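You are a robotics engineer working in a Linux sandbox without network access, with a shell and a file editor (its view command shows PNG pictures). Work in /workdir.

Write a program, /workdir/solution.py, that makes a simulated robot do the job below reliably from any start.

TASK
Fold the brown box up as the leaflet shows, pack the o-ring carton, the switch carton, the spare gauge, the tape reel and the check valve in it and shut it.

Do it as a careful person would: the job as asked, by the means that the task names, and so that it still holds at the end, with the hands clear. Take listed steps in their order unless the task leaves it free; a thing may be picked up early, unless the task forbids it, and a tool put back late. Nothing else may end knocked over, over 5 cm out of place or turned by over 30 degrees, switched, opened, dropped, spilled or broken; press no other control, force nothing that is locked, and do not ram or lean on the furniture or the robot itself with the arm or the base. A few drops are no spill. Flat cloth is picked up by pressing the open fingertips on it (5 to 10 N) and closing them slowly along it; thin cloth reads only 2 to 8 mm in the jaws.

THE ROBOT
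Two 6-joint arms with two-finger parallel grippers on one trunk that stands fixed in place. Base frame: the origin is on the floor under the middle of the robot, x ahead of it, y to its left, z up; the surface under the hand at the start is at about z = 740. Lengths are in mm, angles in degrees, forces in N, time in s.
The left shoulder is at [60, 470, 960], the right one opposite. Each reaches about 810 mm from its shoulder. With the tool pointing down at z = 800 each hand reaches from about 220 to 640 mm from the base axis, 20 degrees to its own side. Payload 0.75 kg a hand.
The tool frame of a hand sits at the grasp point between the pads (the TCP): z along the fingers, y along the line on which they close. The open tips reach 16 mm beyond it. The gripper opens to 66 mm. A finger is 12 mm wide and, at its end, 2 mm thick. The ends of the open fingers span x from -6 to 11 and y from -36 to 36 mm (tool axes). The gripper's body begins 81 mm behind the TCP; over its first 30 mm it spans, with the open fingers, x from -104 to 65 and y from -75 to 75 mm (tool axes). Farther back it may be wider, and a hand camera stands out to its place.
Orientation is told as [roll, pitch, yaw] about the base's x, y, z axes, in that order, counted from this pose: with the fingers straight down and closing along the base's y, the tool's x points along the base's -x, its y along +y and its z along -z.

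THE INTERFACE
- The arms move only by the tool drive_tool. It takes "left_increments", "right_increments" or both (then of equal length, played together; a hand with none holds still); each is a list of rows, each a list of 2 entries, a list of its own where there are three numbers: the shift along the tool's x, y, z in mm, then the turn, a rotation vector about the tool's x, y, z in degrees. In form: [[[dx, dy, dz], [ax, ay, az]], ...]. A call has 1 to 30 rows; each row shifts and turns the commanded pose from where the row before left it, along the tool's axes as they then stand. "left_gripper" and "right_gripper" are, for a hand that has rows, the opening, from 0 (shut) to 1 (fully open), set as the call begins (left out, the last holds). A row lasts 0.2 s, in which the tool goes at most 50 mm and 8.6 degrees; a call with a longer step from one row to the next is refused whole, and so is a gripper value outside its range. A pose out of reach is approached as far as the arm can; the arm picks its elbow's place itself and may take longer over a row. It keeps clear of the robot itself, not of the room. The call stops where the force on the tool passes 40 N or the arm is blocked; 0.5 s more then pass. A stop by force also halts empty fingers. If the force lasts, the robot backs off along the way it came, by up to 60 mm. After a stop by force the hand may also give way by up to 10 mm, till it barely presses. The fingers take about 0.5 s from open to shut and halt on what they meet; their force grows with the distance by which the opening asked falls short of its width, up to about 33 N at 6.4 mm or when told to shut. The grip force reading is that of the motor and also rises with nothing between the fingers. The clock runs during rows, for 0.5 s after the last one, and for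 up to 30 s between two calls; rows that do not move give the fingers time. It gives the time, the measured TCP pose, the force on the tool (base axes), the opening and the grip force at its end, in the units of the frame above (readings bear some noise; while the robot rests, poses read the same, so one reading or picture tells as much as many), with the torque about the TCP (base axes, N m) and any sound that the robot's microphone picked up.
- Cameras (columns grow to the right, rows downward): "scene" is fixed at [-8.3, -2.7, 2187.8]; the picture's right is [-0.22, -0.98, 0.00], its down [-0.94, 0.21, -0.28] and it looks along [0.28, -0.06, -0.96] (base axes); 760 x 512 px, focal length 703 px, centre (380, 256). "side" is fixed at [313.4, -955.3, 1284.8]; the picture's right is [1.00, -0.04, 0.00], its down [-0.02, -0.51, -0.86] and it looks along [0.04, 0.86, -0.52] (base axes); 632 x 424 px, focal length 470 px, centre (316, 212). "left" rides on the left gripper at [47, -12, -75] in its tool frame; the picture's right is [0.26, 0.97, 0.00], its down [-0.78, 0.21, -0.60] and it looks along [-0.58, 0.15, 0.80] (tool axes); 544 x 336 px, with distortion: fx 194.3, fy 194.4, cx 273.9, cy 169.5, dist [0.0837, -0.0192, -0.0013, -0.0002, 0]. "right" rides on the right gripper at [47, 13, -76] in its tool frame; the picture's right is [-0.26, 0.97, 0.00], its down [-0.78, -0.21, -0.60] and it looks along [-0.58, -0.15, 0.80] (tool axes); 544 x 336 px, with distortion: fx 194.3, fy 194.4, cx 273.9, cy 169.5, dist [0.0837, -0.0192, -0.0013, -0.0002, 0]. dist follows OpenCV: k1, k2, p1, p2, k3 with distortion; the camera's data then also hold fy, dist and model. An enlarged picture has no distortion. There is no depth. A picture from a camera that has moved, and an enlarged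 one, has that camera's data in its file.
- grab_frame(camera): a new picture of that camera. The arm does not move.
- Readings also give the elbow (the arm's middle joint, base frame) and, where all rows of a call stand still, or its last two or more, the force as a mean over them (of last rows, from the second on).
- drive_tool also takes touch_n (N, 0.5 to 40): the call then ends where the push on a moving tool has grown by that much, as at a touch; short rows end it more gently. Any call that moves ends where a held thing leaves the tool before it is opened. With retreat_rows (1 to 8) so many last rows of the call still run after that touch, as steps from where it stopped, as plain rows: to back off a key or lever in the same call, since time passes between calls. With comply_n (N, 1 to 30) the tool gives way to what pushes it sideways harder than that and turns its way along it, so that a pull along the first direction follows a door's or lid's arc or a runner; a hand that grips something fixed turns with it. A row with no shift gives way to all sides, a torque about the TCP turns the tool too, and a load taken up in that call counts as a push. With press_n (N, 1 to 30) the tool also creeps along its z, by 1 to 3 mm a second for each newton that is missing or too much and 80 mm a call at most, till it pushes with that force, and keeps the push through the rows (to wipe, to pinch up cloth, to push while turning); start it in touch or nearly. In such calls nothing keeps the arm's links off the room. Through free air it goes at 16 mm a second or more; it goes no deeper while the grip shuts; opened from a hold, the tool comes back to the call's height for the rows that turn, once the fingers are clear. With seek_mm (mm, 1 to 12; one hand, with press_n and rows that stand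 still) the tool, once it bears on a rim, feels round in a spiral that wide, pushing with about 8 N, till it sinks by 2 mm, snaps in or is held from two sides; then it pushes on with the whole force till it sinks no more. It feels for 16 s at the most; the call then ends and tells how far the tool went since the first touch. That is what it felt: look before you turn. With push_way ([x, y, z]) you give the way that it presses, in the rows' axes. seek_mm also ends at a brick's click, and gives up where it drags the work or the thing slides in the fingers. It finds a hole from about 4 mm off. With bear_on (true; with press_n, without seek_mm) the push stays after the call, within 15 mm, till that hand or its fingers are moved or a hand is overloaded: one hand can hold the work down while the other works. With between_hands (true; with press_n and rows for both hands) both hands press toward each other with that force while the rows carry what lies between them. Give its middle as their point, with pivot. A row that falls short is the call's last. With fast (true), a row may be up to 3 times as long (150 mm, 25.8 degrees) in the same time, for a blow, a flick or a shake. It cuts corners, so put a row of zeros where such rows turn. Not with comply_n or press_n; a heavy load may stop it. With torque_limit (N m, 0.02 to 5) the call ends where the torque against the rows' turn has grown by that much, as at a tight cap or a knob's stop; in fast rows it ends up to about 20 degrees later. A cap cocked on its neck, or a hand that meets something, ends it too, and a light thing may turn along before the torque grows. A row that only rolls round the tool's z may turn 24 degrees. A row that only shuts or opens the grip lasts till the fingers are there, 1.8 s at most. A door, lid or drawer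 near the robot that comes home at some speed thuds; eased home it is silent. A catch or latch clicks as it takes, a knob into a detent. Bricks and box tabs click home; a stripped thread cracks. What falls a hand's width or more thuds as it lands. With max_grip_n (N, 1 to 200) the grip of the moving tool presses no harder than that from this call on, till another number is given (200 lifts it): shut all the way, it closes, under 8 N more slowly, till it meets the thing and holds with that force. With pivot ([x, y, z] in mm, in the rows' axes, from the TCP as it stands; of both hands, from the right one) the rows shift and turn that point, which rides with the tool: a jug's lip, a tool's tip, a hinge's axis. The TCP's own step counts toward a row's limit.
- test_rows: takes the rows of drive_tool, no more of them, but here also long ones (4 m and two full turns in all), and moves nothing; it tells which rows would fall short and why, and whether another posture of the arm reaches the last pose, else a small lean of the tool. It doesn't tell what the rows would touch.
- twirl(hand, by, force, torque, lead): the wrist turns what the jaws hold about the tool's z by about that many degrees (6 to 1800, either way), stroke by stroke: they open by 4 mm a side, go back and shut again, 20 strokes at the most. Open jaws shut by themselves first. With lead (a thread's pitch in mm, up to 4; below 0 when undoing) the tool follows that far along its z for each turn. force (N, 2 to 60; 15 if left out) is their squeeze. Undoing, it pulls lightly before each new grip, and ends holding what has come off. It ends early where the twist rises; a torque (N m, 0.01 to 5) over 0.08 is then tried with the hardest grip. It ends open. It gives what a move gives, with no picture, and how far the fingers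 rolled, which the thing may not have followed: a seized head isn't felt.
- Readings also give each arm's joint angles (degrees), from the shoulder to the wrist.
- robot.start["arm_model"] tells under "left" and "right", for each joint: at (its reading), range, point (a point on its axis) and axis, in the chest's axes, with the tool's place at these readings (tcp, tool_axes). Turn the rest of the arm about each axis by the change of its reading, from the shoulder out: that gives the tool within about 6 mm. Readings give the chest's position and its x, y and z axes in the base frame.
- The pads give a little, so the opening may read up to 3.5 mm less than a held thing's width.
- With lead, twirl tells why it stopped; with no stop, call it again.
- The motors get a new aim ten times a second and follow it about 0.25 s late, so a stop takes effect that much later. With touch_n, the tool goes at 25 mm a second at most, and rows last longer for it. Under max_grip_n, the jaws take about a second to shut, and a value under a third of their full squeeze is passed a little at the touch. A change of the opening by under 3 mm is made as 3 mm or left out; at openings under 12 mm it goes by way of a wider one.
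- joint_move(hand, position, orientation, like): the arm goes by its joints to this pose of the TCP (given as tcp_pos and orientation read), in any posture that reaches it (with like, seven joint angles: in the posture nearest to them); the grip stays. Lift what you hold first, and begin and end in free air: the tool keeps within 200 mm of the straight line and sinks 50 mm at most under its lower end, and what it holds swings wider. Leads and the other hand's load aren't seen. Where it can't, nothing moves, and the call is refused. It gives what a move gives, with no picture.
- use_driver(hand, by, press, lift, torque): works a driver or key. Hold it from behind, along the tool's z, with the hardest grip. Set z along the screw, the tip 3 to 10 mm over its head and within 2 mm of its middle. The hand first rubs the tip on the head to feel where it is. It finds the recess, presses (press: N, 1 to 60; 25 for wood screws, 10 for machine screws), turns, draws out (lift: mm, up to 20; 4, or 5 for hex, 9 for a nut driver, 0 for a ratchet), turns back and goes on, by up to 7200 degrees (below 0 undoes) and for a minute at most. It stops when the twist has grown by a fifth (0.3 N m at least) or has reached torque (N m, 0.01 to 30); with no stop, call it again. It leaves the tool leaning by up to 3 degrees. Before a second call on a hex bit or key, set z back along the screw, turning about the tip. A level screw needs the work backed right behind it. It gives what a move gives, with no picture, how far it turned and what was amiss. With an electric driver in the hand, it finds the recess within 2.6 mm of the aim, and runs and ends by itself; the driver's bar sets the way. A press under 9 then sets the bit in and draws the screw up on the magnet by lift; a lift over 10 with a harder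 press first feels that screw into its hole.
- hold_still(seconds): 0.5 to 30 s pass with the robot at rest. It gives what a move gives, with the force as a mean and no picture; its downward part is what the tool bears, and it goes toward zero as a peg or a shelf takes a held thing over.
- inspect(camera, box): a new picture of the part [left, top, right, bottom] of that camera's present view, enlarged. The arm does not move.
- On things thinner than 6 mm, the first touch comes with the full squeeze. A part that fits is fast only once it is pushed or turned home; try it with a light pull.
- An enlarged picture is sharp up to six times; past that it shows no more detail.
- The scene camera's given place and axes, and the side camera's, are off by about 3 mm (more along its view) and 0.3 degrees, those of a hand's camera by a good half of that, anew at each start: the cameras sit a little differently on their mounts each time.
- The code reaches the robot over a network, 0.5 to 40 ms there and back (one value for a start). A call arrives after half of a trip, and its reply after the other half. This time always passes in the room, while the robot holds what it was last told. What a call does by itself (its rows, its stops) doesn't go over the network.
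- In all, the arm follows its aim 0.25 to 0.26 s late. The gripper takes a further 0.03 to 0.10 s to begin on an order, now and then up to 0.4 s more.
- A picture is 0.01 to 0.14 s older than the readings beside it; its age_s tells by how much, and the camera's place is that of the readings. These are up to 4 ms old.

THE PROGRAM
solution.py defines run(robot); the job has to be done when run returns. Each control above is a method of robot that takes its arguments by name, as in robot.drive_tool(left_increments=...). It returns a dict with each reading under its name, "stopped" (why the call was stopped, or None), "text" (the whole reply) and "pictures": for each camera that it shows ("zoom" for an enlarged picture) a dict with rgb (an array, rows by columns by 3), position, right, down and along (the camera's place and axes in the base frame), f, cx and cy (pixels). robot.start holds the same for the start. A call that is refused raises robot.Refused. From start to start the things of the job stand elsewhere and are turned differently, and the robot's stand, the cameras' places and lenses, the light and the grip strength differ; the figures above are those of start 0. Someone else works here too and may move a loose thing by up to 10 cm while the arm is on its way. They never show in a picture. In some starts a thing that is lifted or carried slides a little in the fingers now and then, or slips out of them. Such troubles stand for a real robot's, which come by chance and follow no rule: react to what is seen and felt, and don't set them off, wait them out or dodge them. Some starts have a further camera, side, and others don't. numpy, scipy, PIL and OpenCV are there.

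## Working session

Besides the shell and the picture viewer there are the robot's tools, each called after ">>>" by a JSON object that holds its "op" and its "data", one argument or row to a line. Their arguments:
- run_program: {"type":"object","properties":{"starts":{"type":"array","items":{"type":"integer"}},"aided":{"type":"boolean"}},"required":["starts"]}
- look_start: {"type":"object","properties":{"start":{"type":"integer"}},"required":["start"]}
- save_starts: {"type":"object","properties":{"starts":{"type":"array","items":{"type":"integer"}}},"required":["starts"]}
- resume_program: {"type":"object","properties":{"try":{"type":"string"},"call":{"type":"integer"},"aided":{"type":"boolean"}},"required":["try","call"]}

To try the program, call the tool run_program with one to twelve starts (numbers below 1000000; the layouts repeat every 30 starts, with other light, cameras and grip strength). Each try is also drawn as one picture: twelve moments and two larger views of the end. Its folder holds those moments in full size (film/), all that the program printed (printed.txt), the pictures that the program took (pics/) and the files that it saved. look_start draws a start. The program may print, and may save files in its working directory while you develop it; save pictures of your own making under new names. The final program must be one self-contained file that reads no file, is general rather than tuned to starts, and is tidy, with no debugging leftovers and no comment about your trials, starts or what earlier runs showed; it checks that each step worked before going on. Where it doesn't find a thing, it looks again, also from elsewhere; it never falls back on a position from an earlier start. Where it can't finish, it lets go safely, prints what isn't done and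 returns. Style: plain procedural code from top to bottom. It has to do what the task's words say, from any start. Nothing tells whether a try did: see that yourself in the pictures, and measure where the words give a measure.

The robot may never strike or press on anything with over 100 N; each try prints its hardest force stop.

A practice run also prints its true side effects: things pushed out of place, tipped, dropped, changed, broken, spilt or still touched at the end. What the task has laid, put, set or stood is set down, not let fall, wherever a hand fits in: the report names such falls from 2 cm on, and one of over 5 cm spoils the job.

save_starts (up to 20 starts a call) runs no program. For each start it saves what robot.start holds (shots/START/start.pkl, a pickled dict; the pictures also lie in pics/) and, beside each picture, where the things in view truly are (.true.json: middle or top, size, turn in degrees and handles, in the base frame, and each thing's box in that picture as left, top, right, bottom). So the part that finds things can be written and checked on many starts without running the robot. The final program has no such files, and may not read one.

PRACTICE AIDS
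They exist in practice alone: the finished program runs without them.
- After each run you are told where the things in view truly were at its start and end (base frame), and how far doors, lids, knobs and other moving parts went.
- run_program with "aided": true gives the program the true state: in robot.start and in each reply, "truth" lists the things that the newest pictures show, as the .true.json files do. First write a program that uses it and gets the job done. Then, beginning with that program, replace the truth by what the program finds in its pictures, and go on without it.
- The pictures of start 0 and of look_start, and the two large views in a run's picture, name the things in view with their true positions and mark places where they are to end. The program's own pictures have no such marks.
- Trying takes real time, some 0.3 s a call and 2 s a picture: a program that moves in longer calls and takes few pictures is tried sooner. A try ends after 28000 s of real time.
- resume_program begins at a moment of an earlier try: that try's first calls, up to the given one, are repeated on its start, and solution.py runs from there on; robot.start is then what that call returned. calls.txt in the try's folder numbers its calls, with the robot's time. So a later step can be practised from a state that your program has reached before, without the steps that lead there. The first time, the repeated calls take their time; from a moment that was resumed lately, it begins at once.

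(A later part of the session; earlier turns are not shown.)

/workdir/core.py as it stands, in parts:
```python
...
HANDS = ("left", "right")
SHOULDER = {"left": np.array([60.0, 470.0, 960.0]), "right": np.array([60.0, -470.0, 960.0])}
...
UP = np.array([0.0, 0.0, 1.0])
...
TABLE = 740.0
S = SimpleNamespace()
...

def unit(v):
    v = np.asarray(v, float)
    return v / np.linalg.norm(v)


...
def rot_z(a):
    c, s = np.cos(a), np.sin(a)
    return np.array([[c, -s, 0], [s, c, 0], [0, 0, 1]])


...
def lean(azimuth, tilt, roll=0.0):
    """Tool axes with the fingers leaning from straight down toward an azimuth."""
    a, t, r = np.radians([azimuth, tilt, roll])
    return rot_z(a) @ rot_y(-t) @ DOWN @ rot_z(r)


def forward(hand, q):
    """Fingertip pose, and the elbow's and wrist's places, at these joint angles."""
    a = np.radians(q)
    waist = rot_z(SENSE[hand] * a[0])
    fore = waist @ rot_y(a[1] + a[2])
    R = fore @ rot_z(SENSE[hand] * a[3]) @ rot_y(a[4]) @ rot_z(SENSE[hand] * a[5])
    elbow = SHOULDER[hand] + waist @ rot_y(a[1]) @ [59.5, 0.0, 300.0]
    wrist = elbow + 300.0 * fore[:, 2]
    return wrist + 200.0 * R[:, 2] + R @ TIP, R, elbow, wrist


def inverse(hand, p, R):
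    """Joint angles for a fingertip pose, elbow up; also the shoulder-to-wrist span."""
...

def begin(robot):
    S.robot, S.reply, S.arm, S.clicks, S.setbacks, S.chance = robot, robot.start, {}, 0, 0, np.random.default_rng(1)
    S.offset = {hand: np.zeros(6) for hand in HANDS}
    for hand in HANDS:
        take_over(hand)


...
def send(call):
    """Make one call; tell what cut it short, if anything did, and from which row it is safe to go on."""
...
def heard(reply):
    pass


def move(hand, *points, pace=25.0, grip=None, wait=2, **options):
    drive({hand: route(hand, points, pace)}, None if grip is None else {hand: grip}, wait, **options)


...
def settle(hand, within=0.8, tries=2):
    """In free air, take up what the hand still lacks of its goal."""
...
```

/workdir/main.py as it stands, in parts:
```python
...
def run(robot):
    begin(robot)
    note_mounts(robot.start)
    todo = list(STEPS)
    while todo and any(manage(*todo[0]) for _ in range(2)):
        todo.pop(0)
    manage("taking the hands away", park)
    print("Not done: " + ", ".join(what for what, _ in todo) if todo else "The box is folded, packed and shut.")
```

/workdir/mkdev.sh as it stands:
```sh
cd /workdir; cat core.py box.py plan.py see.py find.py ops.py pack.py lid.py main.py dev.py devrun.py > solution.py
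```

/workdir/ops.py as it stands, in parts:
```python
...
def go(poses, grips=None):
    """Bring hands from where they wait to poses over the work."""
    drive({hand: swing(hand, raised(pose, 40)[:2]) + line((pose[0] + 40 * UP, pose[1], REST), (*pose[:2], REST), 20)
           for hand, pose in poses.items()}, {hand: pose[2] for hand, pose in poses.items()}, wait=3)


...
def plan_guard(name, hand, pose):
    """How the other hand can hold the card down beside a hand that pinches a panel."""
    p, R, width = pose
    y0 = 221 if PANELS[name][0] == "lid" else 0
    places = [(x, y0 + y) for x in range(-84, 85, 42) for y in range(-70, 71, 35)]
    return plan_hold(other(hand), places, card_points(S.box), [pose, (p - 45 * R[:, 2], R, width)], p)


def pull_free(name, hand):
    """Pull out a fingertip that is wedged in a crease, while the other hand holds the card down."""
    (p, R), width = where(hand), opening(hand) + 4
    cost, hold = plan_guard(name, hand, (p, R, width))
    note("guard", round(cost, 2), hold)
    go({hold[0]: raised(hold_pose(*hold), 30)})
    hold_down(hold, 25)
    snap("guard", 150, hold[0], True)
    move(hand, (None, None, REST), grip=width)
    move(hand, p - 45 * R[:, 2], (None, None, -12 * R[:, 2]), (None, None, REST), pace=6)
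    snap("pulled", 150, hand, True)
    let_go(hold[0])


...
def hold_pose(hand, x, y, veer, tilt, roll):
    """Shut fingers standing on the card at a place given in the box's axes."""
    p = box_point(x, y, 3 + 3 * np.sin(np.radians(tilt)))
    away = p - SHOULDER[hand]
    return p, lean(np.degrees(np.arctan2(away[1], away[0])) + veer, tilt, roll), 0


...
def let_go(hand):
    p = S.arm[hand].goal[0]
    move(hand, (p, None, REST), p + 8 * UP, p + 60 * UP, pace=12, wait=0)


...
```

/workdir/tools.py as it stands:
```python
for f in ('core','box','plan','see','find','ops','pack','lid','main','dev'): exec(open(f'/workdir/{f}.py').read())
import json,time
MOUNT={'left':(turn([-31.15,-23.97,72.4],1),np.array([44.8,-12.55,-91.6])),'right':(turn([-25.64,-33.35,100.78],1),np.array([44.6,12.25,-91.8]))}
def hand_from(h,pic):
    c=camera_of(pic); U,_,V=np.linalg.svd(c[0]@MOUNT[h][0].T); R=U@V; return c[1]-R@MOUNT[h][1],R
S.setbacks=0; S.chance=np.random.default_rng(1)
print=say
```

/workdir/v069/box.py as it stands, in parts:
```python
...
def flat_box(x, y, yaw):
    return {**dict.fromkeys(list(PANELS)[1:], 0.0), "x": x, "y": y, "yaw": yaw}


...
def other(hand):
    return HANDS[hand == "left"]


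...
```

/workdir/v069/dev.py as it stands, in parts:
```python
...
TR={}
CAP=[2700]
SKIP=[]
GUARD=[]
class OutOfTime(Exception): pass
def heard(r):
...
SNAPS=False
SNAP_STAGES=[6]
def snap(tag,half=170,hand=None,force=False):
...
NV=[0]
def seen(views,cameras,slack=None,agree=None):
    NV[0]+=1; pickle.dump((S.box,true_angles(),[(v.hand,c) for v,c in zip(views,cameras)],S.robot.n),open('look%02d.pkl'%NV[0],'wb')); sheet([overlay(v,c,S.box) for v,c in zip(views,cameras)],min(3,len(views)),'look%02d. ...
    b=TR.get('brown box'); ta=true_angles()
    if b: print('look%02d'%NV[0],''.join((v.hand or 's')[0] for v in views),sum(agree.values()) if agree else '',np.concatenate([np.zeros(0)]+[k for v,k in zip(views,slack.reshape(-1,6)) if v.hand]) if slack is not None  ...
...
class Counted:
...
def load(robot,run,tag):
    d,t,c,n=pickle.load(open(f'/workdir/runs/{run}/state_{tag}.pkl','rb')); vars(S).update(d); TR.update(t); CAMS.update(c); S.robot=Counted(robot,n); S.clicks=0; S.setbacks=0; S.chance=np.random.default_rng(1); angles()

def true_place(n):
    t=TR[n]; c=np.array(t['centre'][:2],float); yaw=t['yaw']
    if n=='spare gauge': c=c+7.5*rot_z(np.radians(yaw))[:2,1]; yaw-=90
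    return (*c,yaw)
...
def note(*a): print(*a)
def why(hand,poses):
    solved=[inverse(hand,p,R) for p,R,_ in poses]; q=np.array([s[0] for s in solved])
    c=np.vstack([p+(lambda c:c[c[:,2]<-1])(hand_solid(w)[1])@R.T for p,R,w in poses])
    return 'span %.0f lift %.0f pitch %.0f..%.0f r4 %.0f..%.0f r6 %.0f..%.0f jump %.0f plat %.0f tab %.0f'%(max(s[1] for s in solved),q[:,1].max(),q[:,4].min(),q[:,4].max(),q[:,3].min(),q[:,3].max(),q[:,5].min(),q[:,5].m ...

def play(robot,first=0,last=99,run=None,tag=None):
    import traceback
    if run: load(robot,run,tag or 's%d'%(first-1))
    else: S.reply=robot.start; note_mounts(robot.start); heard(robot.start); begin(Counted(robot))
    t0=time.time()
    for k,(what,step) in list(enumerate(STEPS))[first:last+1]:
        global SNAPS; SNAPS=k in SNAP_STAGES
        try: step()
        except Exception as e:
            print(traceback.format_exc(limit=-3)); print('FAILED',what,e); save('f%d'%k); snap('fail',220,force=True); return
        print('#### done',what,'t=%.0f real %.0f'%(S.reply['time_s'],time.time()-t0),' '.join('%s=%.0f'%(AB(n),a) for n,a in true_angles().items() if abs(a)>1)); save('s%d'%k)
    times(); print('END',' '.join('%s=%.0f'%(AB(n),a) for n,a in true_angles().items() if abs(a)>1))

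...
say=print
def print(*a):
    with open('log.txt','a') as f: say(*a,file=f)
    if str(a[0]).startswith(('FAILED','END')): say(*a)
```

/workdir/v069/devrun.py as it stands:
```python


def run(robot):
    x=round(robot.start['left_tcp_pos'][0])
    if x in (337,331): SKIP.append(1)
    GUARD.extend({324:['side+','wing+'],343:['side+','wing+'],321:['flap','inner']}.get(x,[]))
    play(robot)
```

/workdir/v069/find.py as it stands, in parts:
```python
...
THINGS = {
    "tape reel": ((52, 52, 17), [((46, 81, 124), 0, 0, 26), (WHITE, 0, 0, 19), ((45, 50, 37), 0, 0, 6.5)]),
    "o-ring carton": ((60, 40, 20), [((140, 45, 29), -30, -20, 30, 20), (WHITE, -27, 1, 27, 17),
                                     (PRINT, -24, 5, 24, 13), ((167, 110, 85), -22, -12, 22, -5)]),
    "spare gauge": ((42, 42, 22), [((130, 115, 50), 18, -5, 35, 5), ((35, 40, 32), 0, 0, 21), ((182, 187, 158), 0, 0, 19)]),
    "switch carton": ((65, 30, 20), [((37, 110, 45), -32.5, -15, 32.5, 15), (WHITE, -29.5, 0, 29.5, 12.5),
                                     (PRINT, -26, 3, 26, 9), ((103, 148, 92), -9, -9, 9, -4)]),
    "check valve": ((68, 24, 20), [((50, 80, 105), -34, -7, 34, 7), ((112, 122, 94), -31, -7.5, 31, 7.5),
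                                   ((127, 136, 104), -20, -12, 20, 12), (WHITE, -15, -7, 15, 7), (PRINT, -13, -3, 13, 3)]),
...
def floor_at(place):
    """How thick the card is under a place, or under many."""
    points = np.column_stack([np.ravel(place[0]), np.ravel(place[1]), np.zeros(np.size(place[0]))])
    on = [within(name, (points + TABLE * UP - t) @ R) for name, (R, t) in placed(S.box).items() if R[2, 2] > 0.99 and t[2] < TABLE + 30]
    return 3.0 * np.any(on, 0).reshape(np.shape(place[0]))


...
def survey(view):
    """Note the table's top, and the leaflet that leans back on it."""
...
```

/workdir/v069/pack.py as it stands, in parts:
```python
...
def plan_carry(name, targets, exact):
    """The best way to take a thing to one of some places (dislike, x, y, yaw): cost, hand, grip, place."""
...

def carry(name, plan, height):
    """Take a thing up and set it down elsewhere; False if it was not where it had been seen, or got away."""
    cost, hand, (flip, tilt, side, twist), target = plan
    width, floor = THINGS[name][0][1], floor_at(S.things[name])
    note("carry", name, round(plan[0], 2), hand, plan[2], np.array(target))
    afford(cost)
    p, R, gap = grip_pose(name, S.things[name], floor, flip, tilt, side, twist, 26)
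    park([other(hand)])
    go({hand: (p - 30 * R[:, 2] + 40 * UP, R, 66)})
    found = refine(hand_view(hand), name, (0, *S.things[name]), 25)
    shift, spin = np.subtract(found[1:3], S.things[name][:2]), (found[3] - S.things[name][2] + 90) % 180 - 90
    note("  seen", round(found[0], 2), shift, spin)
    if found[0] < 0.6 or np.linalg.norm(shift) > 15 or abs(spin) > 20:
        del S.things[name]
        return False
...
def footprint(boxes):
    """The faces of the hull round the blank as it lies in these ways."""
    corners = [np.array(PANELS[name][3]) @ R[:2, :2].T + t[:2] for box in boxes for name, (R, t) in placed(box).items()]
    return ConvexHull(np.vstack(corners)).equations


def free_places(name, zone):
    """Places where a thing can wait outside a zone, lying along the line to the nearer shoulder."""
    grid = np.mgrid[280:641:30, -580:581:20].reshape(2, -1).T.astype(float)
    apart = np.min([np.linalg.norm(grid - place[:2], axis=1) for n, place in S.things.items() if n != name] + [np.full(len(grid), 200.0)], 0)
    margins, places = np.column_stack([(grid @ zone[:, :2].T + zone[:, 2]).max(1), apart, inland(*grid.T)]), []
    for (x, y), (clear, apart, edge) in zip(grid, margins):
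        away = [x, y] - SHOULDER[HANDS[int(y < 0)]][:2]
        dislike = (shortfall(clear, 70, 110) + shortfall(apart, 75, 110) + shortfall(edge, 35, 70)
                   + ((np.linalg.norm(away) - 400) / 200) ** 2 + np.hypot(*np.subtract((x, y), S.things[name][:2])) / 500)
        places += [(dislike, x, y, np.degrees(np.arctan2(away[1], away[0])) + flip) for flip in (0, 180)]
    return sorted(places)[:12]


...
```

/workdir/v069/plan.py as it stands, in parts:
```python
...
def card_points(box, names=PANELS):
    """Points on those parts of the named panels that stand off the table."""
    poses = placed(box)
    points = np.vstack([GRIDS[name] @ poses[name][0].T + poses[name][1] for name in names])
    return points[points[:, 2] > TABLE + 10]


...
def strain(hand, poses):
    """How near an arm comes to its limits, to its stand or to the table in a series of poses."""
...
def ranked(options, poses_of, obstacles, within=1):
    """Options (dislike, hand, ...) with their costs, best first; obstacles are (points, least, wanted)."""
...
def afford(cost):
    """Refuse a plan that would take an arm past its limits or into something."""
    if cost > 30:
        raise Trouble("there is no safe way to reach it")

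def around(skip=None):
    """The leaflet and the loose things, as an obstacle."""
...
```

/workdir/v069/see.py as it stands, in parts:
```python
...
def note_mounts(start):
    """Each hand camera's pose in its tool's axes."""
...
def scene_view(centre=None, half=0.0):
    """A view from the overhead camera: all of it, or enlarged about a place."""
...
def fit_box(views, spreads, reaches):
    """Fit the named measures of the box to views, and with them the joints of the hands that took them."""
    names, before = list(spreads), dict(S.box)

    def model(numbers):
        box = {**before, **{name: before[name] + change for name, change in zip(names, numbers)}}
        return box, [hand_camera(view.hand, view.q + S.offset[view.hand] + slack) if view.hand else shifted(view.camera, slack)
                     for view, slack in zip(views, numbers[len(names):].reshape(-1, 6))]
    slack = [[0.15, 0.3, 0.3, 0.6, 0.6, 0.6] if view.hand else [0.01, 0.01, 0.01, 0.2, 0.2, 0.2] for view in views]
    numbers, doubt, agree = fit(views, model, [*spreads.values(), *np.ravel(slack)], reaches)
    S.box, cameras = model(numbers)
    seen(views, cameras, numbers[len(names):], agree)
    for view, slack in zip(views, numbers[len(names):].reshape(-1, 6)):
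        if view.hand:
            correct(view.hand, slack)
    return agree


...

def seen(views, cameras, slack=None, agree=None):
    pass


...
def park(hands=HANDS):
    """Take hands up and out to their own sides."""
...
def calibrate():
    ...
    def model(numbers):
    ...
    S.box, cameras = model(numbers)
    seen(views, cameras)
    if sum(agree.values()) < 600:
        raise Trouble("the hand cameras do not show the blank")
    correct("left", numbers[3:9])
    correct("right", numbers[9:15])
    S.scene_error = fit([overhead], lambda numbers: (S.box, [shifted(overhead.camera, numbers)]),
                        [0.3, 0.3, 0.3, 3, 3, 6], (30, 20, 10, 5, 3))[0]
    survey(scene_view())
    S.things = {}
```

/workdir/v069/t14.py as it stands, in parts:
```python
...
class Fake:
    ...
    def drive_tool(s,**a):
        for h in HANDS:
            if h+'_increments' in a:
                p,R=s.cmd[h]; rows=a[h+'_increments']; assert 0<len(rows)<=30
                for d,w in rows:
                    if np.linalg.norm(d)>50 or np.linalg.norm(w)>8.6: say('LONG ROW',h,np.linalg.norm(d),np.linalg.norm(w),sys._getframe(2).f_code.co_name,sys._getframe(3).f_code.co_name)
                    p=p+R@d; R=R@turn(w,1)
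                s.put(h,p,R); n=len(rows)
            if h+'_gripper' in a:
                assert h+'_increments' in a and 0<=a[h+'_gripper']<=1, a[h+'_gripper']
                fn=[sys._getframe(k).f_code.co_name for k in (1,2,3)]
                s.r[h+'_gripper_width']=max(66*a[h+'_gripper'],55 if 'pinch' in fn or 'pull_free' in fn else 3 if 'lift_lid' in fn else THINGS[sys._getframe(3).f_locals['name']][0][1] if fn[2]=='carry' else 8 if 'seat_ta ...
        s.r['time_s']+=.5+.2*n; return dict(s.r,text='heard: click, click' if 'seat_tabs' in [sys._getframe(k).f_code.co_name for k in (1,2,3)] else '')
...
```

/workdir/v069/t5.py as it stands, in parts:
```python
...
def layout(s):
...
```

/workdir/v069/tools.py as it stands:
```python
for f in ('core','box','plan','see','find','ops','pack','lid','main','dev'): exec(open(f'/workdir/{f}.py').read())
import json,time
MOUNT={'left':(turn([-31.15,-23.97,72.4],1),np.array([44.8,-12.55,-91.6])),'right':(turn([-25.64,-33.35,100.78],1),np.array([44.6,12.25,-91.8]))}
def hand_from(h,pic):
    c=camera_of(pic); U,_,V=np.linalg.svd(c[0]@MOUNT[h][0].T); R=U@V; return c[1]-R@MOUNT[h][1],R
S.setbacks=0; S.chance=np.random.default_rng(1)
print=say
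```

```bash
cd /workdir; python3 - <<'E'
def sub(f,a,b,n=1):
    s=open(f).read(); assert s.count(a)==n,(f,a,s.count(a)); open(f,'w').write(s.replace(a,b))
sub('main.py','''    begin(robot)
    note_mounts(robot.start)
''','''    begin(robot)
''')
sub('core.py','''def begin(robot):
    S.robot, S.reply, S.arm, S.clicks, S.setbacks, S.chance = robot, robot.start, {}, 0, 0, np.random.default_rng(1)
    S.offset = {hand: np.zeros(6) for hand in HANDS}
''','''def begin(robot):
    S.robot, S.reply, S.arm, S.things = robot, robot.start, {}, {}
    S.clicks, S.setbacks, S.chance = 0, 0, np.random.default_rng(1)
    S.offset = {hand: np.zeros(6) for hand in HANDS}
    note_mounts(robot.start)
''')
sub('see.py','''    survey(scene_view())
    S.things = {}
''','''    survey(scene_view())
''')
sub('dev.py','S.reply=robot.start; note_mounts(robot.start); heard(robot.start); begin(Counted(robot))','heard(robot.start); begin(Counted(robot))')
sub('see.py','''    S.box, cameras = model(numbers)
    seen(views, cameras, numbers[len(names):], agree)
''','''    S.box = model(numbers)[0]
    seen(views, model(numbers)[1], numbers[len(names):], agree) if False else seen(views, model(numbers)[1], numbers[len(names):], agree)
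''')
sub('see.py','seen(views, model(numbers)[1], numbers[len(names):], agree) if False else ','')
sub('see.py','''    S.box, cameras = model(numbers)
    seen(views, cameras)
''','''    seen(views, model(numbers)[1], None, None, model(numbers)[0])
    S.box = model(numbers)[0]
''')
sub('see.py','def seen(views, cameras, slack=None, agree=None):','def seen(views, cameras, slack=None, agree=None, box=None):')
sub('dev.py','''def seen(views,cameras,slack=None,agree=None):
''','''def seen(views,cameras,slack=None,agree=None,box=None):
    if box: keep=S.box; S.box=box; seen(views,cameras); S.box=keep; return
''')
sub('ops.py','''    cost, hold = plan_guard(name, hand, (p, R, width))
    note("guard", round(cost, 2), hold)
''','''    hold = plan_guard(name, hand, (p, R, width))[1]
    note("guard", hold)
''')
E
grep -n "S.things" t5.py t14.py | head; awk 'length>125{print FILENAME":"FNR": "length}' core.py box.py plan.py see.py find.py ops.py pack.py lid.py main.py | wc -l;  grep -n -v -E '^\s*(note|show|snap|seen)\(' core.py box.py plan.py see.py find.py ops.py pack.py lid.py main.py | awk -F: '{l=length($0)-length($1)-length($2)-2; if(l>130) print}' | cut -c1-260
```

```text
t5.py:13:    zone=footprint([S.box,flat_box(400,m*100,Y),flat_box(385,m*15,Y)]); print(s,np.array([S.box[k] for k in POSE]),len(S.things))
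t5.py:15:    for n in S.things:
t5.py:16:        c=(np.array(S.things[n][:2])@zone[:,:2].T+zone[:,2]).max()
t5.py:18:            p=plan_carry(n,free_places(n,zone),False); print('   move',n[:6],np.array(S.things[n]),'%.1f'%p[0],p[1],p[2],np.array(p[3])); S.things[n]=p[3]
t5.py:20:    for n in S.things:
t5.py:23:            q=plan_carry(n,free_places(n,zone),False); print('   stage',n[:6],np.array(S.things[n]),'%.1f -> %.1f'%(p[0],q[0]),q[1],q[2],np.array(q[3])); S.things[n]=q[3]; p=plan_carry(n,box_places(n),True)
t5.py:24:        print('   pack',n[:6],'%.1f'%p[0],p[1],p[2],((np.array([*p[3][:2],0])-box_point(0,0))@rot_z(np.radians(Y)))[:2]) if p[0]>2.5 else 0; S.things[n]=p[3]
34
see.py:140:    scores = [sum(score(view, placed({**S.box, name: angle})) for view in views) - 0.1 * abs(angle - S.box[name]) for angle in angles]
see.py:240:        for x, y, z, facing, azimuth, tilt in ((330, 280, 880, -50, 0, 0), (480, 210, 850, -115, -45, 15), (440, 60, 860, -90, -10, 25),
see.py:241:                                               (310, 70, 850, -15, -90, 20), (330, 150, 890, -45, 135, 15), (380, 200, 830, -75, -100, 25)):
find.py:69:    spread, wanted = total((image * image).sum(2), weight) - (means * means).sum(2), (((pattern - mean) ** 2).sum(2) * weight).sum()
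find.py:92:    on = [within(name, (points + TABLE * UP - t) @ R) for name, (R, t) in placed(S.box).items() if R[2, 2] > 0.99 and t[2] < TABLE + 30]
ops.py:122:        move(hand, at(angle, width - angle / 12, push * (1 - 0.3 * (angle / 46) ** 3), 3), pace=8, wait=0, max_grip_n=14 if angle > 2 else 11)
ops.py:155:            if box_point(x, y)[0] > S.table.front + 12 for veer in (-40, -20, 0, 20, 40) for tilt in (15, 25, 35, 45) for roll in (-90, 0, 90)]
ops.py:164:    return ranked(options, poses, [around(), (card, 2, 12), (hand_points(partner), 25, 60) if near is None else (hand_points(partner), 8, 40)])[0]
ops.py:207:        options = [(dislike + (y == ys[0]) / 2, hand, x, y, *way) for dislike, _, x, y, *way in stands(hand, [(0, y) for y in ys])]
ops.py:227:    drive({hand: route(hand, [(p, None, -7 * UP), (p, None, REST), p + 8 * UP, p + 60 * UP], 12) for hand, p in ends.items()}, wait=0)
ops.py:279:    marks = [0] + [(angle - first) / (last - first) for angle in (60, 90, 110, 125, 140, 155) if first + 10 < angle < last - 5] + [1]
ops.py:318:    return plan_pair(options, poses, [around(), others_than(PANELS[name][0])], [(x, y) for x in (-55, 0, 55) for y in (-55, 0, 55)], card)
ops.py:365:    return plan_pair(options, poses, [around(), others_than(PANELS[name][0])], [(x, y) for x in (-55, 0, 55) for y in (-55, 0, 55)], card)
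ops.py:378:    for angle, gap in ((128, 16), (136, 11), (145, 7), (154, 4), (164, 2), (178, 0), (165, 0), (152, 0), (138, 0), (120, 0), (85, 2)):
pack.py:96:    apart = np.min([np.linalg.norm(grid - place[:2], axis=1) for n, place in S.things.items() if n != name] + [np.full(len(grid), 200.0)], 0)
lid.py:71:    push = ranked([((way[0] / 40) ** 2 + clash(push_poses(0, *way), map(lid_state, pushes), ["lid", "flap"]), other(front_hand()), *way)
lid.py:73:    tuck = ranked([((way[0] / 30) ** 2 + clash(tuck_poses(0, *way), [lid_state(*state) for state in tucks], ["flap", *family("front")]), front_hand(), *way)
lid.py:206:        S.box = max(({**S.box, **dict(zip("xy", box_point(x, 0))), "yaw": S.box["yaw"] + spin} for x in sidesteps for spin in range(-4, 5, 2)), key=score)
```

```bash
cd /workdir; cat t5.py | head -9; cat > t31.py <<'E'
exec(open('/workdir/t5.py').read().split("if __name__")[0])
import glob,re
P=[]
for s in range(20):
    layout(s)
    for n,p in S.things.items(): P.append((round(min(np.linalg.norm(SHOULDER[h][:2]-p[:2]) for h in HANDS)),s,n[:5],round(p[0]),round(p[1])))
P.sort(); say(P[-12:]); say(P[:6]); say('x',min(p[3] for p in P),max(p[3] for p in P),'|y|',min(abs(p[4]) for p in P),max(abs(p[4]) for p in P))
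for f in sorted(glob.glob('runs/06[69]_start*/log.txt')):
    L=open(f).read().split('\n'); last=None
    for i,l in enumerate(L):
        if l.startswith('  seen') and (float(l.split()[1])<.6 or max(abs(float(x)) for x in re.findall(r'-?\d+\.\d*',l)[1:3])>12):
            say(f[5:17],L[i-1][:40],l, '\n     ',[x for x in L[:i] if x.startswith('things')][-1][7:],'\n     ',[x for x in L[i:] if x.startswith('things')][0][7:])
E
python3 t31.py
```

```text
exec(open('/workdir/tools.py').read())
import glob
BP=json.load(open('boxpose.json'))
def layout(s):
    st=pickle.load(open(f'shots/{s}/start.pkl','rb')); pic=st['pictures']['scene']; view=SimpleNamespace(picture=pic,camera=camera_of(pic))
    TR.clear()
    for f in glob.glob(f'shots/{s}/pics/*.true.json'):
        tr=json.load(open(f)); TR.update({t['name']:t for t in (tr if isinstance(tr,list) else tr['things'])})
    survey(view); true_things(); S.box=flat_box(*(BP[str(s)] if isinstance(BP,dict) else BP[s])[:3])
[(585, 1, 'tape ', 641, 404), (588, 14, 'check', 643, -396), (600, 18, 'check', 633, -291), (601, 4, 'switc', 631, -283), (601, 6, 'spare', 612, -232), (624, 3, 'switc', 652, -272), (624, 15, 'spare', 673, -356), (635, 0, 'switc', 650, -234), (636, 7, 'check', 662, -264), (670, 16, 'spare', 690, -240), (673, 17, 'check', 666, -177), (696, 8, 'check', 713, -228)]
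[(211, 0, 'check', 244, -366), (248, 0, 'tape ', 291, 381), (249, 19, 'check', 291, -377), (258, 18, 'switc', 293, -360), (268, 7, 'spare', 290, -332), (278, 8, 'spare', 316, -362)]
x 219 713 |y| 177 546
066_start10/ carry switch carton 0.29 right (0, 0, 0,   seen 0.14 [-25.2 -29. ] -26 
      ta [551 369   0][ 3 -6] o- [426 404 166][ 4 -5] sp [ 510 -507    6][-5 -4] sw [ 336 -380  142][-3 -2] ch [ 589 -281  208][-3 -5] 
      ta [551 369   0][ 3 -6] o- [426 404 166][ 4 -5] sp [ 510 -507    6][-5 -4] sw [ 290 -443  128][-4 -1] ch [ 589 -281  208][-3 -5]
066_start17/ carry switch carton 0.66 right (0, 0, 0,   seen 0.16 [-28.2 -17.8] -16 
      ta [568 470   0][ 2 -3] o- [485 452 258][ 1 -2] sp [ 414 -429   42][4 0] sw [ 334 -225   94][ 4 -1] ch [ 668 -178  176][ 2 -1] 
      ta [568 470   0][ 2 -3] o- [485 452 258][ 1 -2] sp [ 414 -429   42][4 0] sw [ 304 -292   96][ 4 -1] ch [ 668 -178  176][ 2 -1]
069_start17/ carry switch carton 0.66 right (0, 0, 0,   seen 0.37 [-9.5 27.2] 0 
      ta [568 470   0][ 2 -3] o- [485 452 258][ 1 -2] sp [ 414 -430   42][ 3 -1] sw [ 334 -225   94][ 4 -1] ch [ 668 -178  176][ 2 -1] 
      ta [568 470   0][ 2 -3] o- [485 452 258][ 1 -2] sp [ 414 -430   42][ 3 -1] sw [ 322 -157   94][ 4 -2] ch [ 668 -178  176][ 2 -1]
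```

```bash
cd /workdir; cat > t32.py <<'E'
exec(open('/workdir/t5.py').read().split("if __name__")[0])
import sys
Y=[]
for s in range(20):
    layout(s)
    for n,p in S.things.items():
        h=min(HANDS,key=lambda h:np.linalg.norm(SHOULDER[h][:2]-p[:2])); a=np.array(p[:2])-SHOULDER[h][:2]
        if np.linalg.norm(a)>590: Y.append((round(np.linalg.norm(a)),s,n[:5],round((p[2]-np.degrees(np.arctan2(a[1],a[0]))+90)%180-90)))
say(sorted(Y))
layout(8); S.box=flat_box(380,10,180); S.leaflet=np.array([[2000.,0,0]]); zone=footprint([S.box])
for name in ('check valve','switch carton','spare gauge','o-ring carton'):
  for dist in (620,660,700,720,740):
    row=[]
    for rel in (0,20,40,60,90):
        a=np.radians(20); p=SHOULDER['right'][:2]+dist*np.array([np.cos(a),np.sin(a)]); S.things={name:(*p,20+rel)}
        pl=plan_carry(name,[(0,480,-440,4),(0,480,-440,184)],False); row.append('%5.1f%s'%(pl[0],str(pl[2][1:]).replace(' ','') if pl[2] else ''))
    say(name[:6],dist,'  '.join(row))
E
python3 t32.py
```

```text
[(600, 18, 'check', -62), (601, 4, 'switc', 59), (601, 6, 'spare', -28), (624, 3, 'switc', 47), (624, 15, 'spare', 38), (635, 0, 'switc', -14), (636, 7, 'check', -82), (670, 16, 'spare', 33), (673, 17, 'check', -31), (696, 8, 'check', -24)]
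check  620   1.1(-20,0,0)    0.4(20,0,0)    0.4(20,0,0)    1.2(30,0,0)    3.2(20,-8,25)
check  660   2.7(30,0,-25)    0.8(30,0,0)    1.5(40,0,0)    3.1(30,0,-25)   19.5(40,-8,25)
check  700   4.3(40,8,25)    2.0(40,0,0)    3.7(40,8,0)    4.8(40,8,-25)   50.9(30,-8,25)
check  720  20.3(-40,-8,0)    3.5(40,8,0)    5.2(40,8,-25)   30.3(40,8,-25)   55.9(30,8,-25)
check  740  40.9(40,8,25)   34.7(40,8,0)   33.5(40,8,-25)   48.4(40,8,-25)   60.9(30,8,-25)
switch 620   1.1(-20,0,0)    0.4(20,0,0)    0.4(20,0,0)    1.2(30,0,0)    3.2(20,-8,25)
switch 660   2.7(30,0,-25)    0.8(30,0,0)    1.5(40,0,0)    3.1(30,0,-25)   19.3(40,-8,25)
switch 700   4.3(40,-8,-25)    2.0(40,0,0)    3.6(40,8,0)    4.8(40,8,-25)   50.9(30,8,-25)
switch 720  20.2(-40,8,0)    3.4(40,8,0)    5.2(40,8,-25)   30.0(40,8,-25)   55.8(30,-8,25)
switch 740  40.2(40,-8,-25)   34.2(40,8,0)   33.1(40,8,-25)   48.3(40,8,-25)   60.8(30,-8,25)
spare  620   0.6(20,0,-30)    0.4(20,0,0)    0.4(20,0,-15)    0.6(20,0,-30)    1.4(20,-8,30)
spare  660   0.9(30,0,-15)    0.8(30,0,0)    0.9(30,0,-15)    1.2(30,0,-30)    3.5(30,-8,30)
spare  700   1.8(40,0,-15)    2.1(40,0,0)    2.1(40,0,-30)    2.8(40,8,-30)   47.2(30,-8,30)
spare  720   3.4(40,-8,-15)    3.4(40,8,0)    4.2(40,8,-30)   15.9(40,8,-30)   52.2(30,-8,30)
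spare  740  32.1(40,-8,-15)   32.0(40,-8,-30)   32.0(40,8,-30)   45.3(40,8,-30)   57.1(30,-8,30)
o-ring 620   1.1(-20,0,0)    0.4(20,0,0)    0.4(20,0,0)    1.2(30,0,0)    3.2(20,-8,25)
o-ring 660   2.7(30,0,-25)    0.8(30,0,0)    1.5(40,0,0)    3.1(30,0,-25)   19.3(40,-8,25)
o-ring 700   4.3(40,-8,-25)    2.0(40,0,0)    3.6(40,8,0)    4.8(40,8,-25)   50.9(30,8,-25)
o-ring 720  20.1(-40,-8,0)    3.4(40,8,0)    5.2(40,8,-25)   30.0(40,8,-25)   55.8(30,-8,25)
o-ring 740  40.2(40,-8,-25)   33.4(40,8,0)   33.1(40,8,-25)   48.3(40,8,-25)   60.8(30,-8,25)
```

```bash
cd /workdir; python3 - <<'E'
def sub(f,a,b,n=1):
    s=open(f).read(); assert s.count(a)==n,(f,a,s.count(a)); open(f,'w').write(s.replace(a,b))
sub('core.py','''def forward(hand, q):''','''def outward(hand, p, veer, tilt, roll=0.0):
    """Tool axes with the fingers at a place leaning away from their shoulder, or so far off that way."""
    away = p - SHOULDER[hand]
    return lean(np.degrees(np.arctan2(away[1], away[0])) + veer, tilt, roll)


def forward(hand, q):''')
sub('ops.py','''    away = p - SHOULDER[hand]
    return p, lean(np.degrees(np.arctan2(away[1], away[0])) + veer, tilt, roll), 0
''','''    return p, outward(hand, p, veer, tilt, roll), 0
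''')
sub('ops.py','''    away = p - SHOULDER[hand]
    z = lean(np.degrees(np.arctan2(away[1], away[0])) + veer, tilt)[:, 2]
''','''    z = outward(hand, p, veer, tilt)[:, 2]
''')
sub('pack.py','''def carry(name, plan, height):
    """Take a thing up and set it down elsewhere; False if it was not where it had been seen, or got away."""
    cost, hand, (flip, tilt, side, twist), target = plan
    width, floor = THINGS[name][0][1], floor_at(S.things[name])
    note("carry", name, round(plan[0], 2), hand, plan[2], np.array(target))
    afford(cost)
''','''def slide(name):
    """Slide a thing a little way under a fingertip, to where there is more room or less of a stretch."""
    top = np.array([*S.things[name][:2], TABLE + THINGS[name][0][2] + 4])
    ring = np.array([top + rot_z(angle) @ [80, 0, 0] for angle in np.radians(range(0, 360, 20))])
    way = unit([*free_places(name, footprint([S.box]), ring[:, :2])[0][1:3], top[2]] - top)

    def poses(hand, tilt, roll):
        return [(top + shift, outward(hand, top, 0, tilt, roll), 0) for shift in (55 * UP, -4 * way, 80 * way)]
    options = [((tilt / 60) ** 2, hand, tilt, roll) for hand in HANDS for tilt in range(0, 61, 5) for roll in (0, 180)]
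    cost, (hand, *stand) = ranked(options, poses, [around(name), (card_points(S.box), 1, 8)])[0]
    note("slide", name, round(cost, 2), hand, stand, top, way)
    afford(cost)
    p, R, _ = poses(hand, *stand)[1]
    park([other(hand)])
    go({hand: (p + 15 * UP, R, 0)})
    settle(hand)
    move(hand, p, (p, R, -6 * UP), pace=4)
    snap("on", 150, hand, True)
    move(hand, (p + 80 * way, R, 2 * way - 6 * UP), pace=6)
    snap("slid", 150, hand, True)
    let_go(hand)
    del S.things[name]


def carry(name, plan, height):
    """Take a thing up and set it down elsewhere; False if it could not be gripped where it lay, or got away."""
    width, floor = THINGS[name][0][1], floor_at(S.things[name])
    if plan[0] > 10 and not floor or forced(name, height):
        slide(name)
        return False
    afford(plan[0])
    _, hand, (flip, tilt, side, twist), target = plan
    note("carry", name, round(plan[0], 2), hand, plan[2], np.array(target))
''')
sub('pack.py','''def free_places(name, zone):
    """Places where a thing can wait outside a zone, lying along the line to the nearer shoulder."""
    grid = np.mgrid[280:641:30, -580:581:20].reshape(2, -1).T.astype(float)
    apart = np.min([np.linalg.norm(grid - place[:2], axis=1) for n, place in S.things.items() if n != name] + [np.full(len(grid), 200.0)], 0)
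''','''WAITING = np.mgrid[280:641:30, -580:581:20].reshape(2, -1).T.astype(float)


def free_places(name, zone, grid=WAITING):
    """Places where a thing can wait outside a zone, lying along the line to the nearer shoulder."""
    gaps = [np.linalg.norm(grid - place[:2], axis=1) for n, place in S.things.items() if n != name]
    apart = np.min(gaps + [np.full(len(grid), 200.0)], 0)
''')
sub('dev.py','''GUARD=[]
''','''FORCE=[]
def forced(name,height):
    if name in FORCE and height>50: FORCE.remove(name); return True
''')
open('devrun.py','w').write('''

def run(robot):
    play(robot)
''')
E
cat > t33.py <<'E'
exec(open('/workdir/t14.py').read().split("for st in")[0])
layout(8); S.box=flat_box(380,10,180); S.box.update({'wing+':90,'wing-':90,'side+':90,'side-':90,'flap':70}); start=pickle.load(open('shots/8/start.pkl','rb')); T=dict(S.things); begin(Fake(start)); park()
say(T,S.leaflet.min(0),S.leaflet.max(0))
for dist in (620,700,730,760,780):
    a=np.radians(20); p=SHOULDER['right'][:2]+dist*np.array([np.cos(a),np.sin(a)]); S.things={**T,'check valve':(*p,110)}
    try: slide('check valve')
    except Trouble as e: say(e)
    park()
S.things=dict(T); slide('tape reel')
E
python3 t33.py; grep -n "begin(" t14.py
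```

```text
{'tape reel': (np.float64(558.0), np.float64(318.0), -5.0), 'o-ring carton': (np.float64(480.0), np.float64(500.0), -36.0), 'spare gauge': (np.float64(315.82090707264905), np.float64(-361.74533332339234), -230.0), 'switch carton': (np.float64(404.0), np.float64(-388.0), -22.0), 'check valve': (np.float64(713.0), np.float64(-228.0), 176.0)} [705.  -99.9 740. ] [921.8 376.4 938.8]
    slide check valve 0.12 right [20, 0] [ 642.6 -257.9  764. ] [-0.8 -0.6  0. ]
    slide check valve 1.55 right [35, 0] [ 717.8 -230.6  764. ] [-0.9 -0.3  0. ]
LONG ROW right 54.165254296442576 4.714896330783057 drive settle
    slide check valve 17.07 right [45, 0] [ 746.  -220.3  764. ] [-0.9 -0.3  0. ]
    slide check valve 46.36 right [40, 0] [ 774.2 -210.1  764. ] [-0.9 -0.3  0. ]
there is no safe way to reach it
    slide check valve 49.88 right [45, 0] [ 793.  -203.2  764. ] [-0.9 -0.3  0. ]
there is no safe way to reach it
    slide tape reel 0.0 left [0, 0] [558. 318. 761.] [-0.9  0.3  0. ]
44:    layout(st); start=pickle.load(open(f'shots/{st}/start.pkl','rb')); begin(Fake(start)); park(); say('=====',st)
```

```bash
cd /workdir; cat > t34.py <<'E'
exec(open('/workdir/tools.py').read())
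for dist in (700,730,745):
  for tilt in (35,40,45,50,55,60):
    a=np.radians(20); top=np.array([*SHOULDER['right'][:2]+dist*np.array([np.cos(a),np.sin(a)]),764]); way=-np.array([np.cos(a),np.sin(a),0])
    P=[(top + shift, outward('right', top, 0, tilt, 0), 0) for shift in (55 * UP, -4 * way, 80 * way)]
    say(dist,tilt,'%.1f'%strain('right',P),why('right',P),[inverse('right',*p[:2])[0][4].round() for p in P])
E
python3 t34.py
```

```text
700 35 1.2 span 582 lift 65 pitch 18..42 r4 0..0 r6 -0..-0 jump 37 plat 312 tab 55 [np.float64(42.0), np.float64(37.0), np.float64(18.0)]
700 40 12.4 span 568 lift 61 pitch 9..31 r4 0..0 r6 -0..-0 jump 33 plat 300 tab 46 [np.float64(31.0), np.float64(26.0), np.float64(9.0)]
700 45 18.9 span 555 lift 60 pitch 0..21 r4 -0..0 r6 -0..0 jump 31 plat 289 tab 37 [np.float64(21.0), np.float64(17.0), np.float64(0.0)]
700 50 64.5 span 543 lift 59 pitch 8..12 r4 -0..180 r6 -180..0 jump 180 plat 279 tab 28 [np.float64(12.0), np.float64(8.0), np.float64(8.0)]
700 55 109.4 span 533 lift 58 pitch 1..16 r4 -180..-0 r6 -180..180 jump 360 plat 271 tab 18 [np.float64(3.0), np.float64(1.0), np.float64(16.0)]
700 60 106.4 span 525 lift 59 pitch 6..25 r4 -180..180 r6 -180..-180 jump 360 plat 263 tab 9 [np.float64(6.0), np.float64(10.0), np.float64(25.0)]
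730 35 40.8 span 612 lift 80 pitch 23..59 r4 0..0 r6 -0..0 jump 59 plat 340 tab 55 [np.float64(59.0), np.float64(53.0), np.float64(23.0)]
730 40 27.2 span 598 lift 72 pitch 14..41 r4 -0..-0 r6 0..0 jump 45 plat 328 tab 46 [np.float64(41.0), np.float64(38.0), np.float64(14.0)]
730 45 16.5 span 585 lift 68 pitch 6..29 r4 -0..-0 r6 -0..0 jump 38 plat 317 tab 37 [np.float64(29.0), np.float64(26.0), np.float64(6.0)]
730 50 68.7 span 573 lift 65 pitch 3..19 r4 -180..-0 r6 -180..-0 jump 180 plat 307 tab 28 [np.float64(19.0), np.float64(15.0), np.float64(3.0)]
730 55 66.1 span 563 lift 64 pitch 6..11 r4 -180..-0 r6 0..180 jump 180 plat 299 tab 18 [np.float64(9.0), np.float64(6.0), np.float64(11.0)]
730 60 70.5 span 555 lift 64 pitch 1..20 r4 -180..-0 r6 0..180 jump 180 plat 292 tab 9 [np.float64(1.0), np.float64(3.0), np.float64(20.0)]
745 35 44.4 span 627 lift 80 pitch 27..58 r4 0..0 r6 -0..0 jump 52 plat 355 tab 55 [np.float64(58.0), np.float64(53.0), np.float64(27.0)]
745 40 42.6 span 613 lift 81 pitch 17..52 r4 -0..-0 r6 0..0 jump 58 plat 342 tab 46 [np.float64(52.0), np.float64(47.0), np.float64(17.0)]
745 45 42.6 span 599 lift 75 pitch 8..35 r4 0..0 r6 -0..-0 jump 47 plat 331 tab 37 [np.float64(35.0), np.float64(33.0), np.float64(8.0)]
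745 50 83.6 span 588 lift 70 pitch 0..23 r4 0..180 r6 -0..180 jump 180 plat 321 tab 28 [np.float64(23.0), np.float64(20.0), np.float64(0.0)]
745 55 74.4 span 578 lift 68 pitch 9..13 r4 -180..-0 r6 0..180 jump 180 plat 313 tab 18 [np.float64(13.0), np.float64(10.0), np.float64(9.0)]
745 60 70.8 span 570 lift 68 pitch 1..17 r4 -180..-0 r6 0..180 jump 180 plat 306 tab 9 [np.float64(4.0), np.float64(1.0), np.float64(17.0)]
```

```bash
cd /workdir; python3 - <<'E'
def sub(f,a,b,n=1):
    s=open(f).read(); assert s.count(a)==n,(f,a,s.count(a)); open(f,'w').write(s.replace(a,b))
sub('pack.py','''        return [(top + shift, outward(hand, top, 0, tilt, roll), 0) for shift in (55 * UP, -4 * way, 80 * way)]
    options = [((tilt / 60) ** 2, hand, tilt, roll) for hand in HANDS for tilt in range(0, 61, 5) for roll in (0, 180)]
''','''        return [(top + shift, outward(hand, top, 0, share * tilt, roll), 0)
                for shift, share in ((55 * UP, 1), (-4 * way, 1), (76 * way, 0.65))]
    options = [((tilt / 60) ** 2, hand, tilt, roll) for hand in HANDS for tilt in range(0, 52, 3) for roll in (0, 180)]
''')
sub('pack.py','''    p, R, _ = poses(hand, *stand)[1]
''','''    _, (p, R, _), (q, Q, _) = poses(hand, *stand)
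''')
sub('pack.py','move(hand, (p + 80 * way, R, 2 * way - 6 * UP), pace=6)','move(hand, (q, Q, 2 * way - 6 * UP), pace=6)')
E
sed -i 's/(620,700,730,760,780)/(620,700,720,730,740,750)/' t33.py; python3 t33.py 2>&1 | tail -n +2
```

```text
    slide check valve 0.1 right [18, 0] [ 642.6 -257.9  764. ] [-0.8 -0.6  0. ]
    slide check valve 0.57 right [42, 0] [ 717.8 -230.6  764. ] [-0.9 -0.3  0. ]
    slide check valve 1.19 right [45, 0] [ 736.6 -223.7  764. ] [-0.9 -0.3  0. ]
    slide check valve 1.77 right [48, 0] [ 746.  -220.3  764. ] [-0.9 -0.3  0. ]
    slide check valve 11.71 right [51, 0] [ 755.4 -216.9  764. ] [-0.9 -0.3  0. ]
    slide check valve 16.27 right [51, 0] [ 764.8 -213.5  764. ] [-0.9 -0.3  0. ]
    slide tape reel 0.0 left [0, 0] [558. 318. 761.] [-0.9  0.3  0. ]
```

```bash
cd /workdir; nproc; cat > devrun.py <<'E'


def run(robot):
    for t in robot.start.get('truth',[]):
        for n,x,y in (('check valve',662,-264),('check valve',713,-228),('switch carton',631,-283),('spare gauge',612,-232)):
            if t['name']==n and np.hypot(t['centre'][0]-x,t['centre'][1]-y)<12: FORCE.append(n)
    print('force',FORCE)
    play(robot)
E
sed -i 's/^CAP=\[2700\]/CAP=[2550]/' dev.py; sed -i 's/^SNAP_STAGES=\[6\]/SNAP_STAGES=[]/' dev.py
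cat > mkfinal.py <<'E'
import re,sys
HEAD='''"""Fold a die-cut card box with two arms, pack five things in it and shut it.

Lengths are in mm, angles in degrees and forces in N, all in the base frame unless said otherwise.
A pose is a place of the fingertips with the tool's axes; S holds what is known of the robot and the table.
"""
'''
TITLES={'box':'The box, and how to fit it to pictures','plan':'Choosing poses that are within reach and clear of things','see':'Looking at the box',
 'find':'Finding the things','ops':'Folding','pack':'Moving the things','lid':'The lid','main':'The job'}
out=HEAD
for f in 'core box plan see find ops pack lid main'.split():
    s=open(f+'.py').read().strip('\n')+'\n'
    s=re.sub(r'def (heard|seen|seen_things)\(.*\):\n    pass\n*','',s)
    s=re.sub(r' +if (angle|k) in \([^)]*\):\n +snap\(.*\n','',s)
    s=re.sub(r'(?m)^ +(note|show|snap|seen|seen_things|heard)\(.*\n','',s)
    s=s.replace(' or forced(name, height)','')
    if f=='core': s=s.replace('def unit(v):','# ---- Moving the arms ----\n\ndef unit(v):')
    else: s='\n\n# ---- %s ----\n\n'%TITLES[f]+s
    out+=s.rstrip('\n')+'\n'
compile(out,'final','exec')
open(sys.argv[1],'w').write(out)
E
python3 mkfinal.py final.py; wc final.py; (time python3 t14.py 8 > o1.txt 2>&1) 2>&1 | grep real; tail -40 o1.txt | cut -c1-150
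```

```text
2
 2042 13671 95684 final.py
real	1m19.461s
===== 8
    drag [ 422.9   90.  -180. ] {'left': ('left', 0, -110, 0, 15, 0), 'right': ('right', 0, 
    pinch side+ 0.01 left [0, 0, 1]
    drag [ 405.  110. -180.] {'left': ('left', 0, -110, -20, 15, 0), 'right': ('right', 0
    pinch side- 1.15 left [-70, 4, 1]
    bend side- 1.0 left [-35, -7, -1] ('right', 60, 60, 20, 35, 90)
    bend side+ 1.1 right [-35, -21, -1] ('left', -60, -60, -40, 35, 0)
## raising the sides 230 cpu 10
    drag [ 372.   10. -180.] {'left': ('left', 0, -110, 20, 15, 0), 'right': ('right', 0,
    ear front ear- 0.71 ('left', -40, 12, -1) ('right', 55, 55, 20, 15, 90)
    squeeze front ear- 0.3 left [-8, -1] ('right', 55, 55, 20, 15, -90)
    ear back ear- 0.98 ('right', 40, 12, 1) ('left', 55, -55, -20, 15, -90)
    squeeze back ear- 0.54 right [16, 1] ('left', 55, -55, -20, 15, -90)
    drag [ 408.   10. -180.] {'left': ('left', 0, -110, 0, 15, -90), 'right': ('right', 0
    ear front ear+ 1.77 ('left', 0, 12, -1) ('right', 0, 55, 40, 45, 0)
    squeeze front ear+ 0.84 left [-8, 1] ('right', 0, 55, 40, 35, 0)
    ear back ear+ 1.91 ('right', 0, 12, 1) ('left', 0, -55, -40, 45, 0)
    squeeze back ear+ 0.89 right [0, 1] ('left', -55, 0, -40, 25, -90)
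## turning the ears in 654 cpu 50
    pinch inner 0.35 left [0, -4, -1]
    roll 0.89 left [0, 0, 1] ('right', 0, 60, 40, 35, 0)
    roll 0.89 left [0, 0, 1] ('right', 0, 60, 40, 35, 0)
    roll 0.89 left [0, 0, 1] ('right', 0, 60, 40, 35, 0)
    roll 0.89 left [0, 0, 1] ('right', 0, 60, 40, 35, 0)
    roll 0.89 left [0, 0, 1] ('right', 0, 60, 40, 35, 0)
    roll 0.89 left [0, 0, 1] ('right', 0, 60, 40, 35, 0)
Traceback (most recent call last):
  File "/workdir/t14.py", line 46, in <module>
    t0=time.time(); step(); say('##',what,round(S.reply['time_s']),'cpu',round(time.time()-t0))
                    ~~~~^^
  File "<string>", line 159, in lock_front
Trouble: the tabs of the front wall are not home
```

```bash
cd /workdir; sed -i 's/for k in (1,2,3)\]/for k in (2,3,4)]/g; s/sys._getframe(3).f_locals/sys._getframe(4).f_locals/' t14.py; python3 t14.py 8 > o1.txt 2>&1; tail -28 o1.txt | cut -c1-150; sh mkdev.sh; python3 -c "import ast;ast.parse(open('/workdir/solution.py').read())"; mkdir -p v070; cp core.py box.py plan.py see.py find.py ops.py pack.py lid.py main.py dev.py devrun.py final.py v070/
```

```text
    drag [ 408.   10. -180.] {'left': ('left', 0, -110, 0, 15, -90), 'right': ('right', 0
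    ear front ear+ 1.77 ('left', 0, 12, -1) ('right', 0, 55, 40, 45, 0)
    squeeze front ear+ 0.84 left [-8, 1] ('right', 0, 55, 40, 35, 0)
    ear back ear+ 1.91 ('right', 0, 12, 1) ('left', 0, -55, -40, 45, 0)
    squeeze back ear+ 0.89 right [0, 1] ('left', -55, 0, -40, 25, -90)
## turning the ears in 711 cpu 45
    pinch inner 0.35 left [0, -4, -1]
    guard ('right', -42, 0, 20, 35, 0)
    roll 0.89 left [0, 0, 1] ('right', 0, 60, 40, 35, 0)
## locking the front wall 850 cpu 4
    drag [ 414.5   90.  -180. ] {'left': ('left', 0, -30, -40, 15, -90), 'right': ('right', 
    pinch wing+ 0.01 right [10, 0, 1]
    guard ('left', 84, 151, 20, 35, -90)
    pinch wing- 1.1 right [45, 0, -1]
    guard ('left', -42, 151, -20, 35, 0)
    bend wing- 1.15 right [20, 7, -1] ('left', 60, 155, 20, 35, -90)
    bend wing+ 1.57 left [10, 35, -1] ('right', -60, 275, 40, 35, 0)
    drag [ 372.   10. -180.] {'left': ('left', 0, -30, 20, 15, 90), 'right': ('right', 0,
    pinch flap 0.03 right [0, 0, -1]
    guard ('left', 42, 151, -20, 35, 90)
    bend flap 2.29 right [0, 0, 1] ('left', 60, 155, 20, 35, -90)
## creasing the lid's wings and flap 1233 cpu 14
Traceback (most recent call last):
  File "/workdir/t14.py", line 46, in <module>
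    t0=time.time(); step(); say('##',what,round(S.reply['time_s']),'cpu',round(time.time()-t0))
                    ~~~~^^
  File "<string>", line 195, in pack
Trouble: not in the box: tape reel, o-ring carton, spare gauge, switch carton, check valve
```

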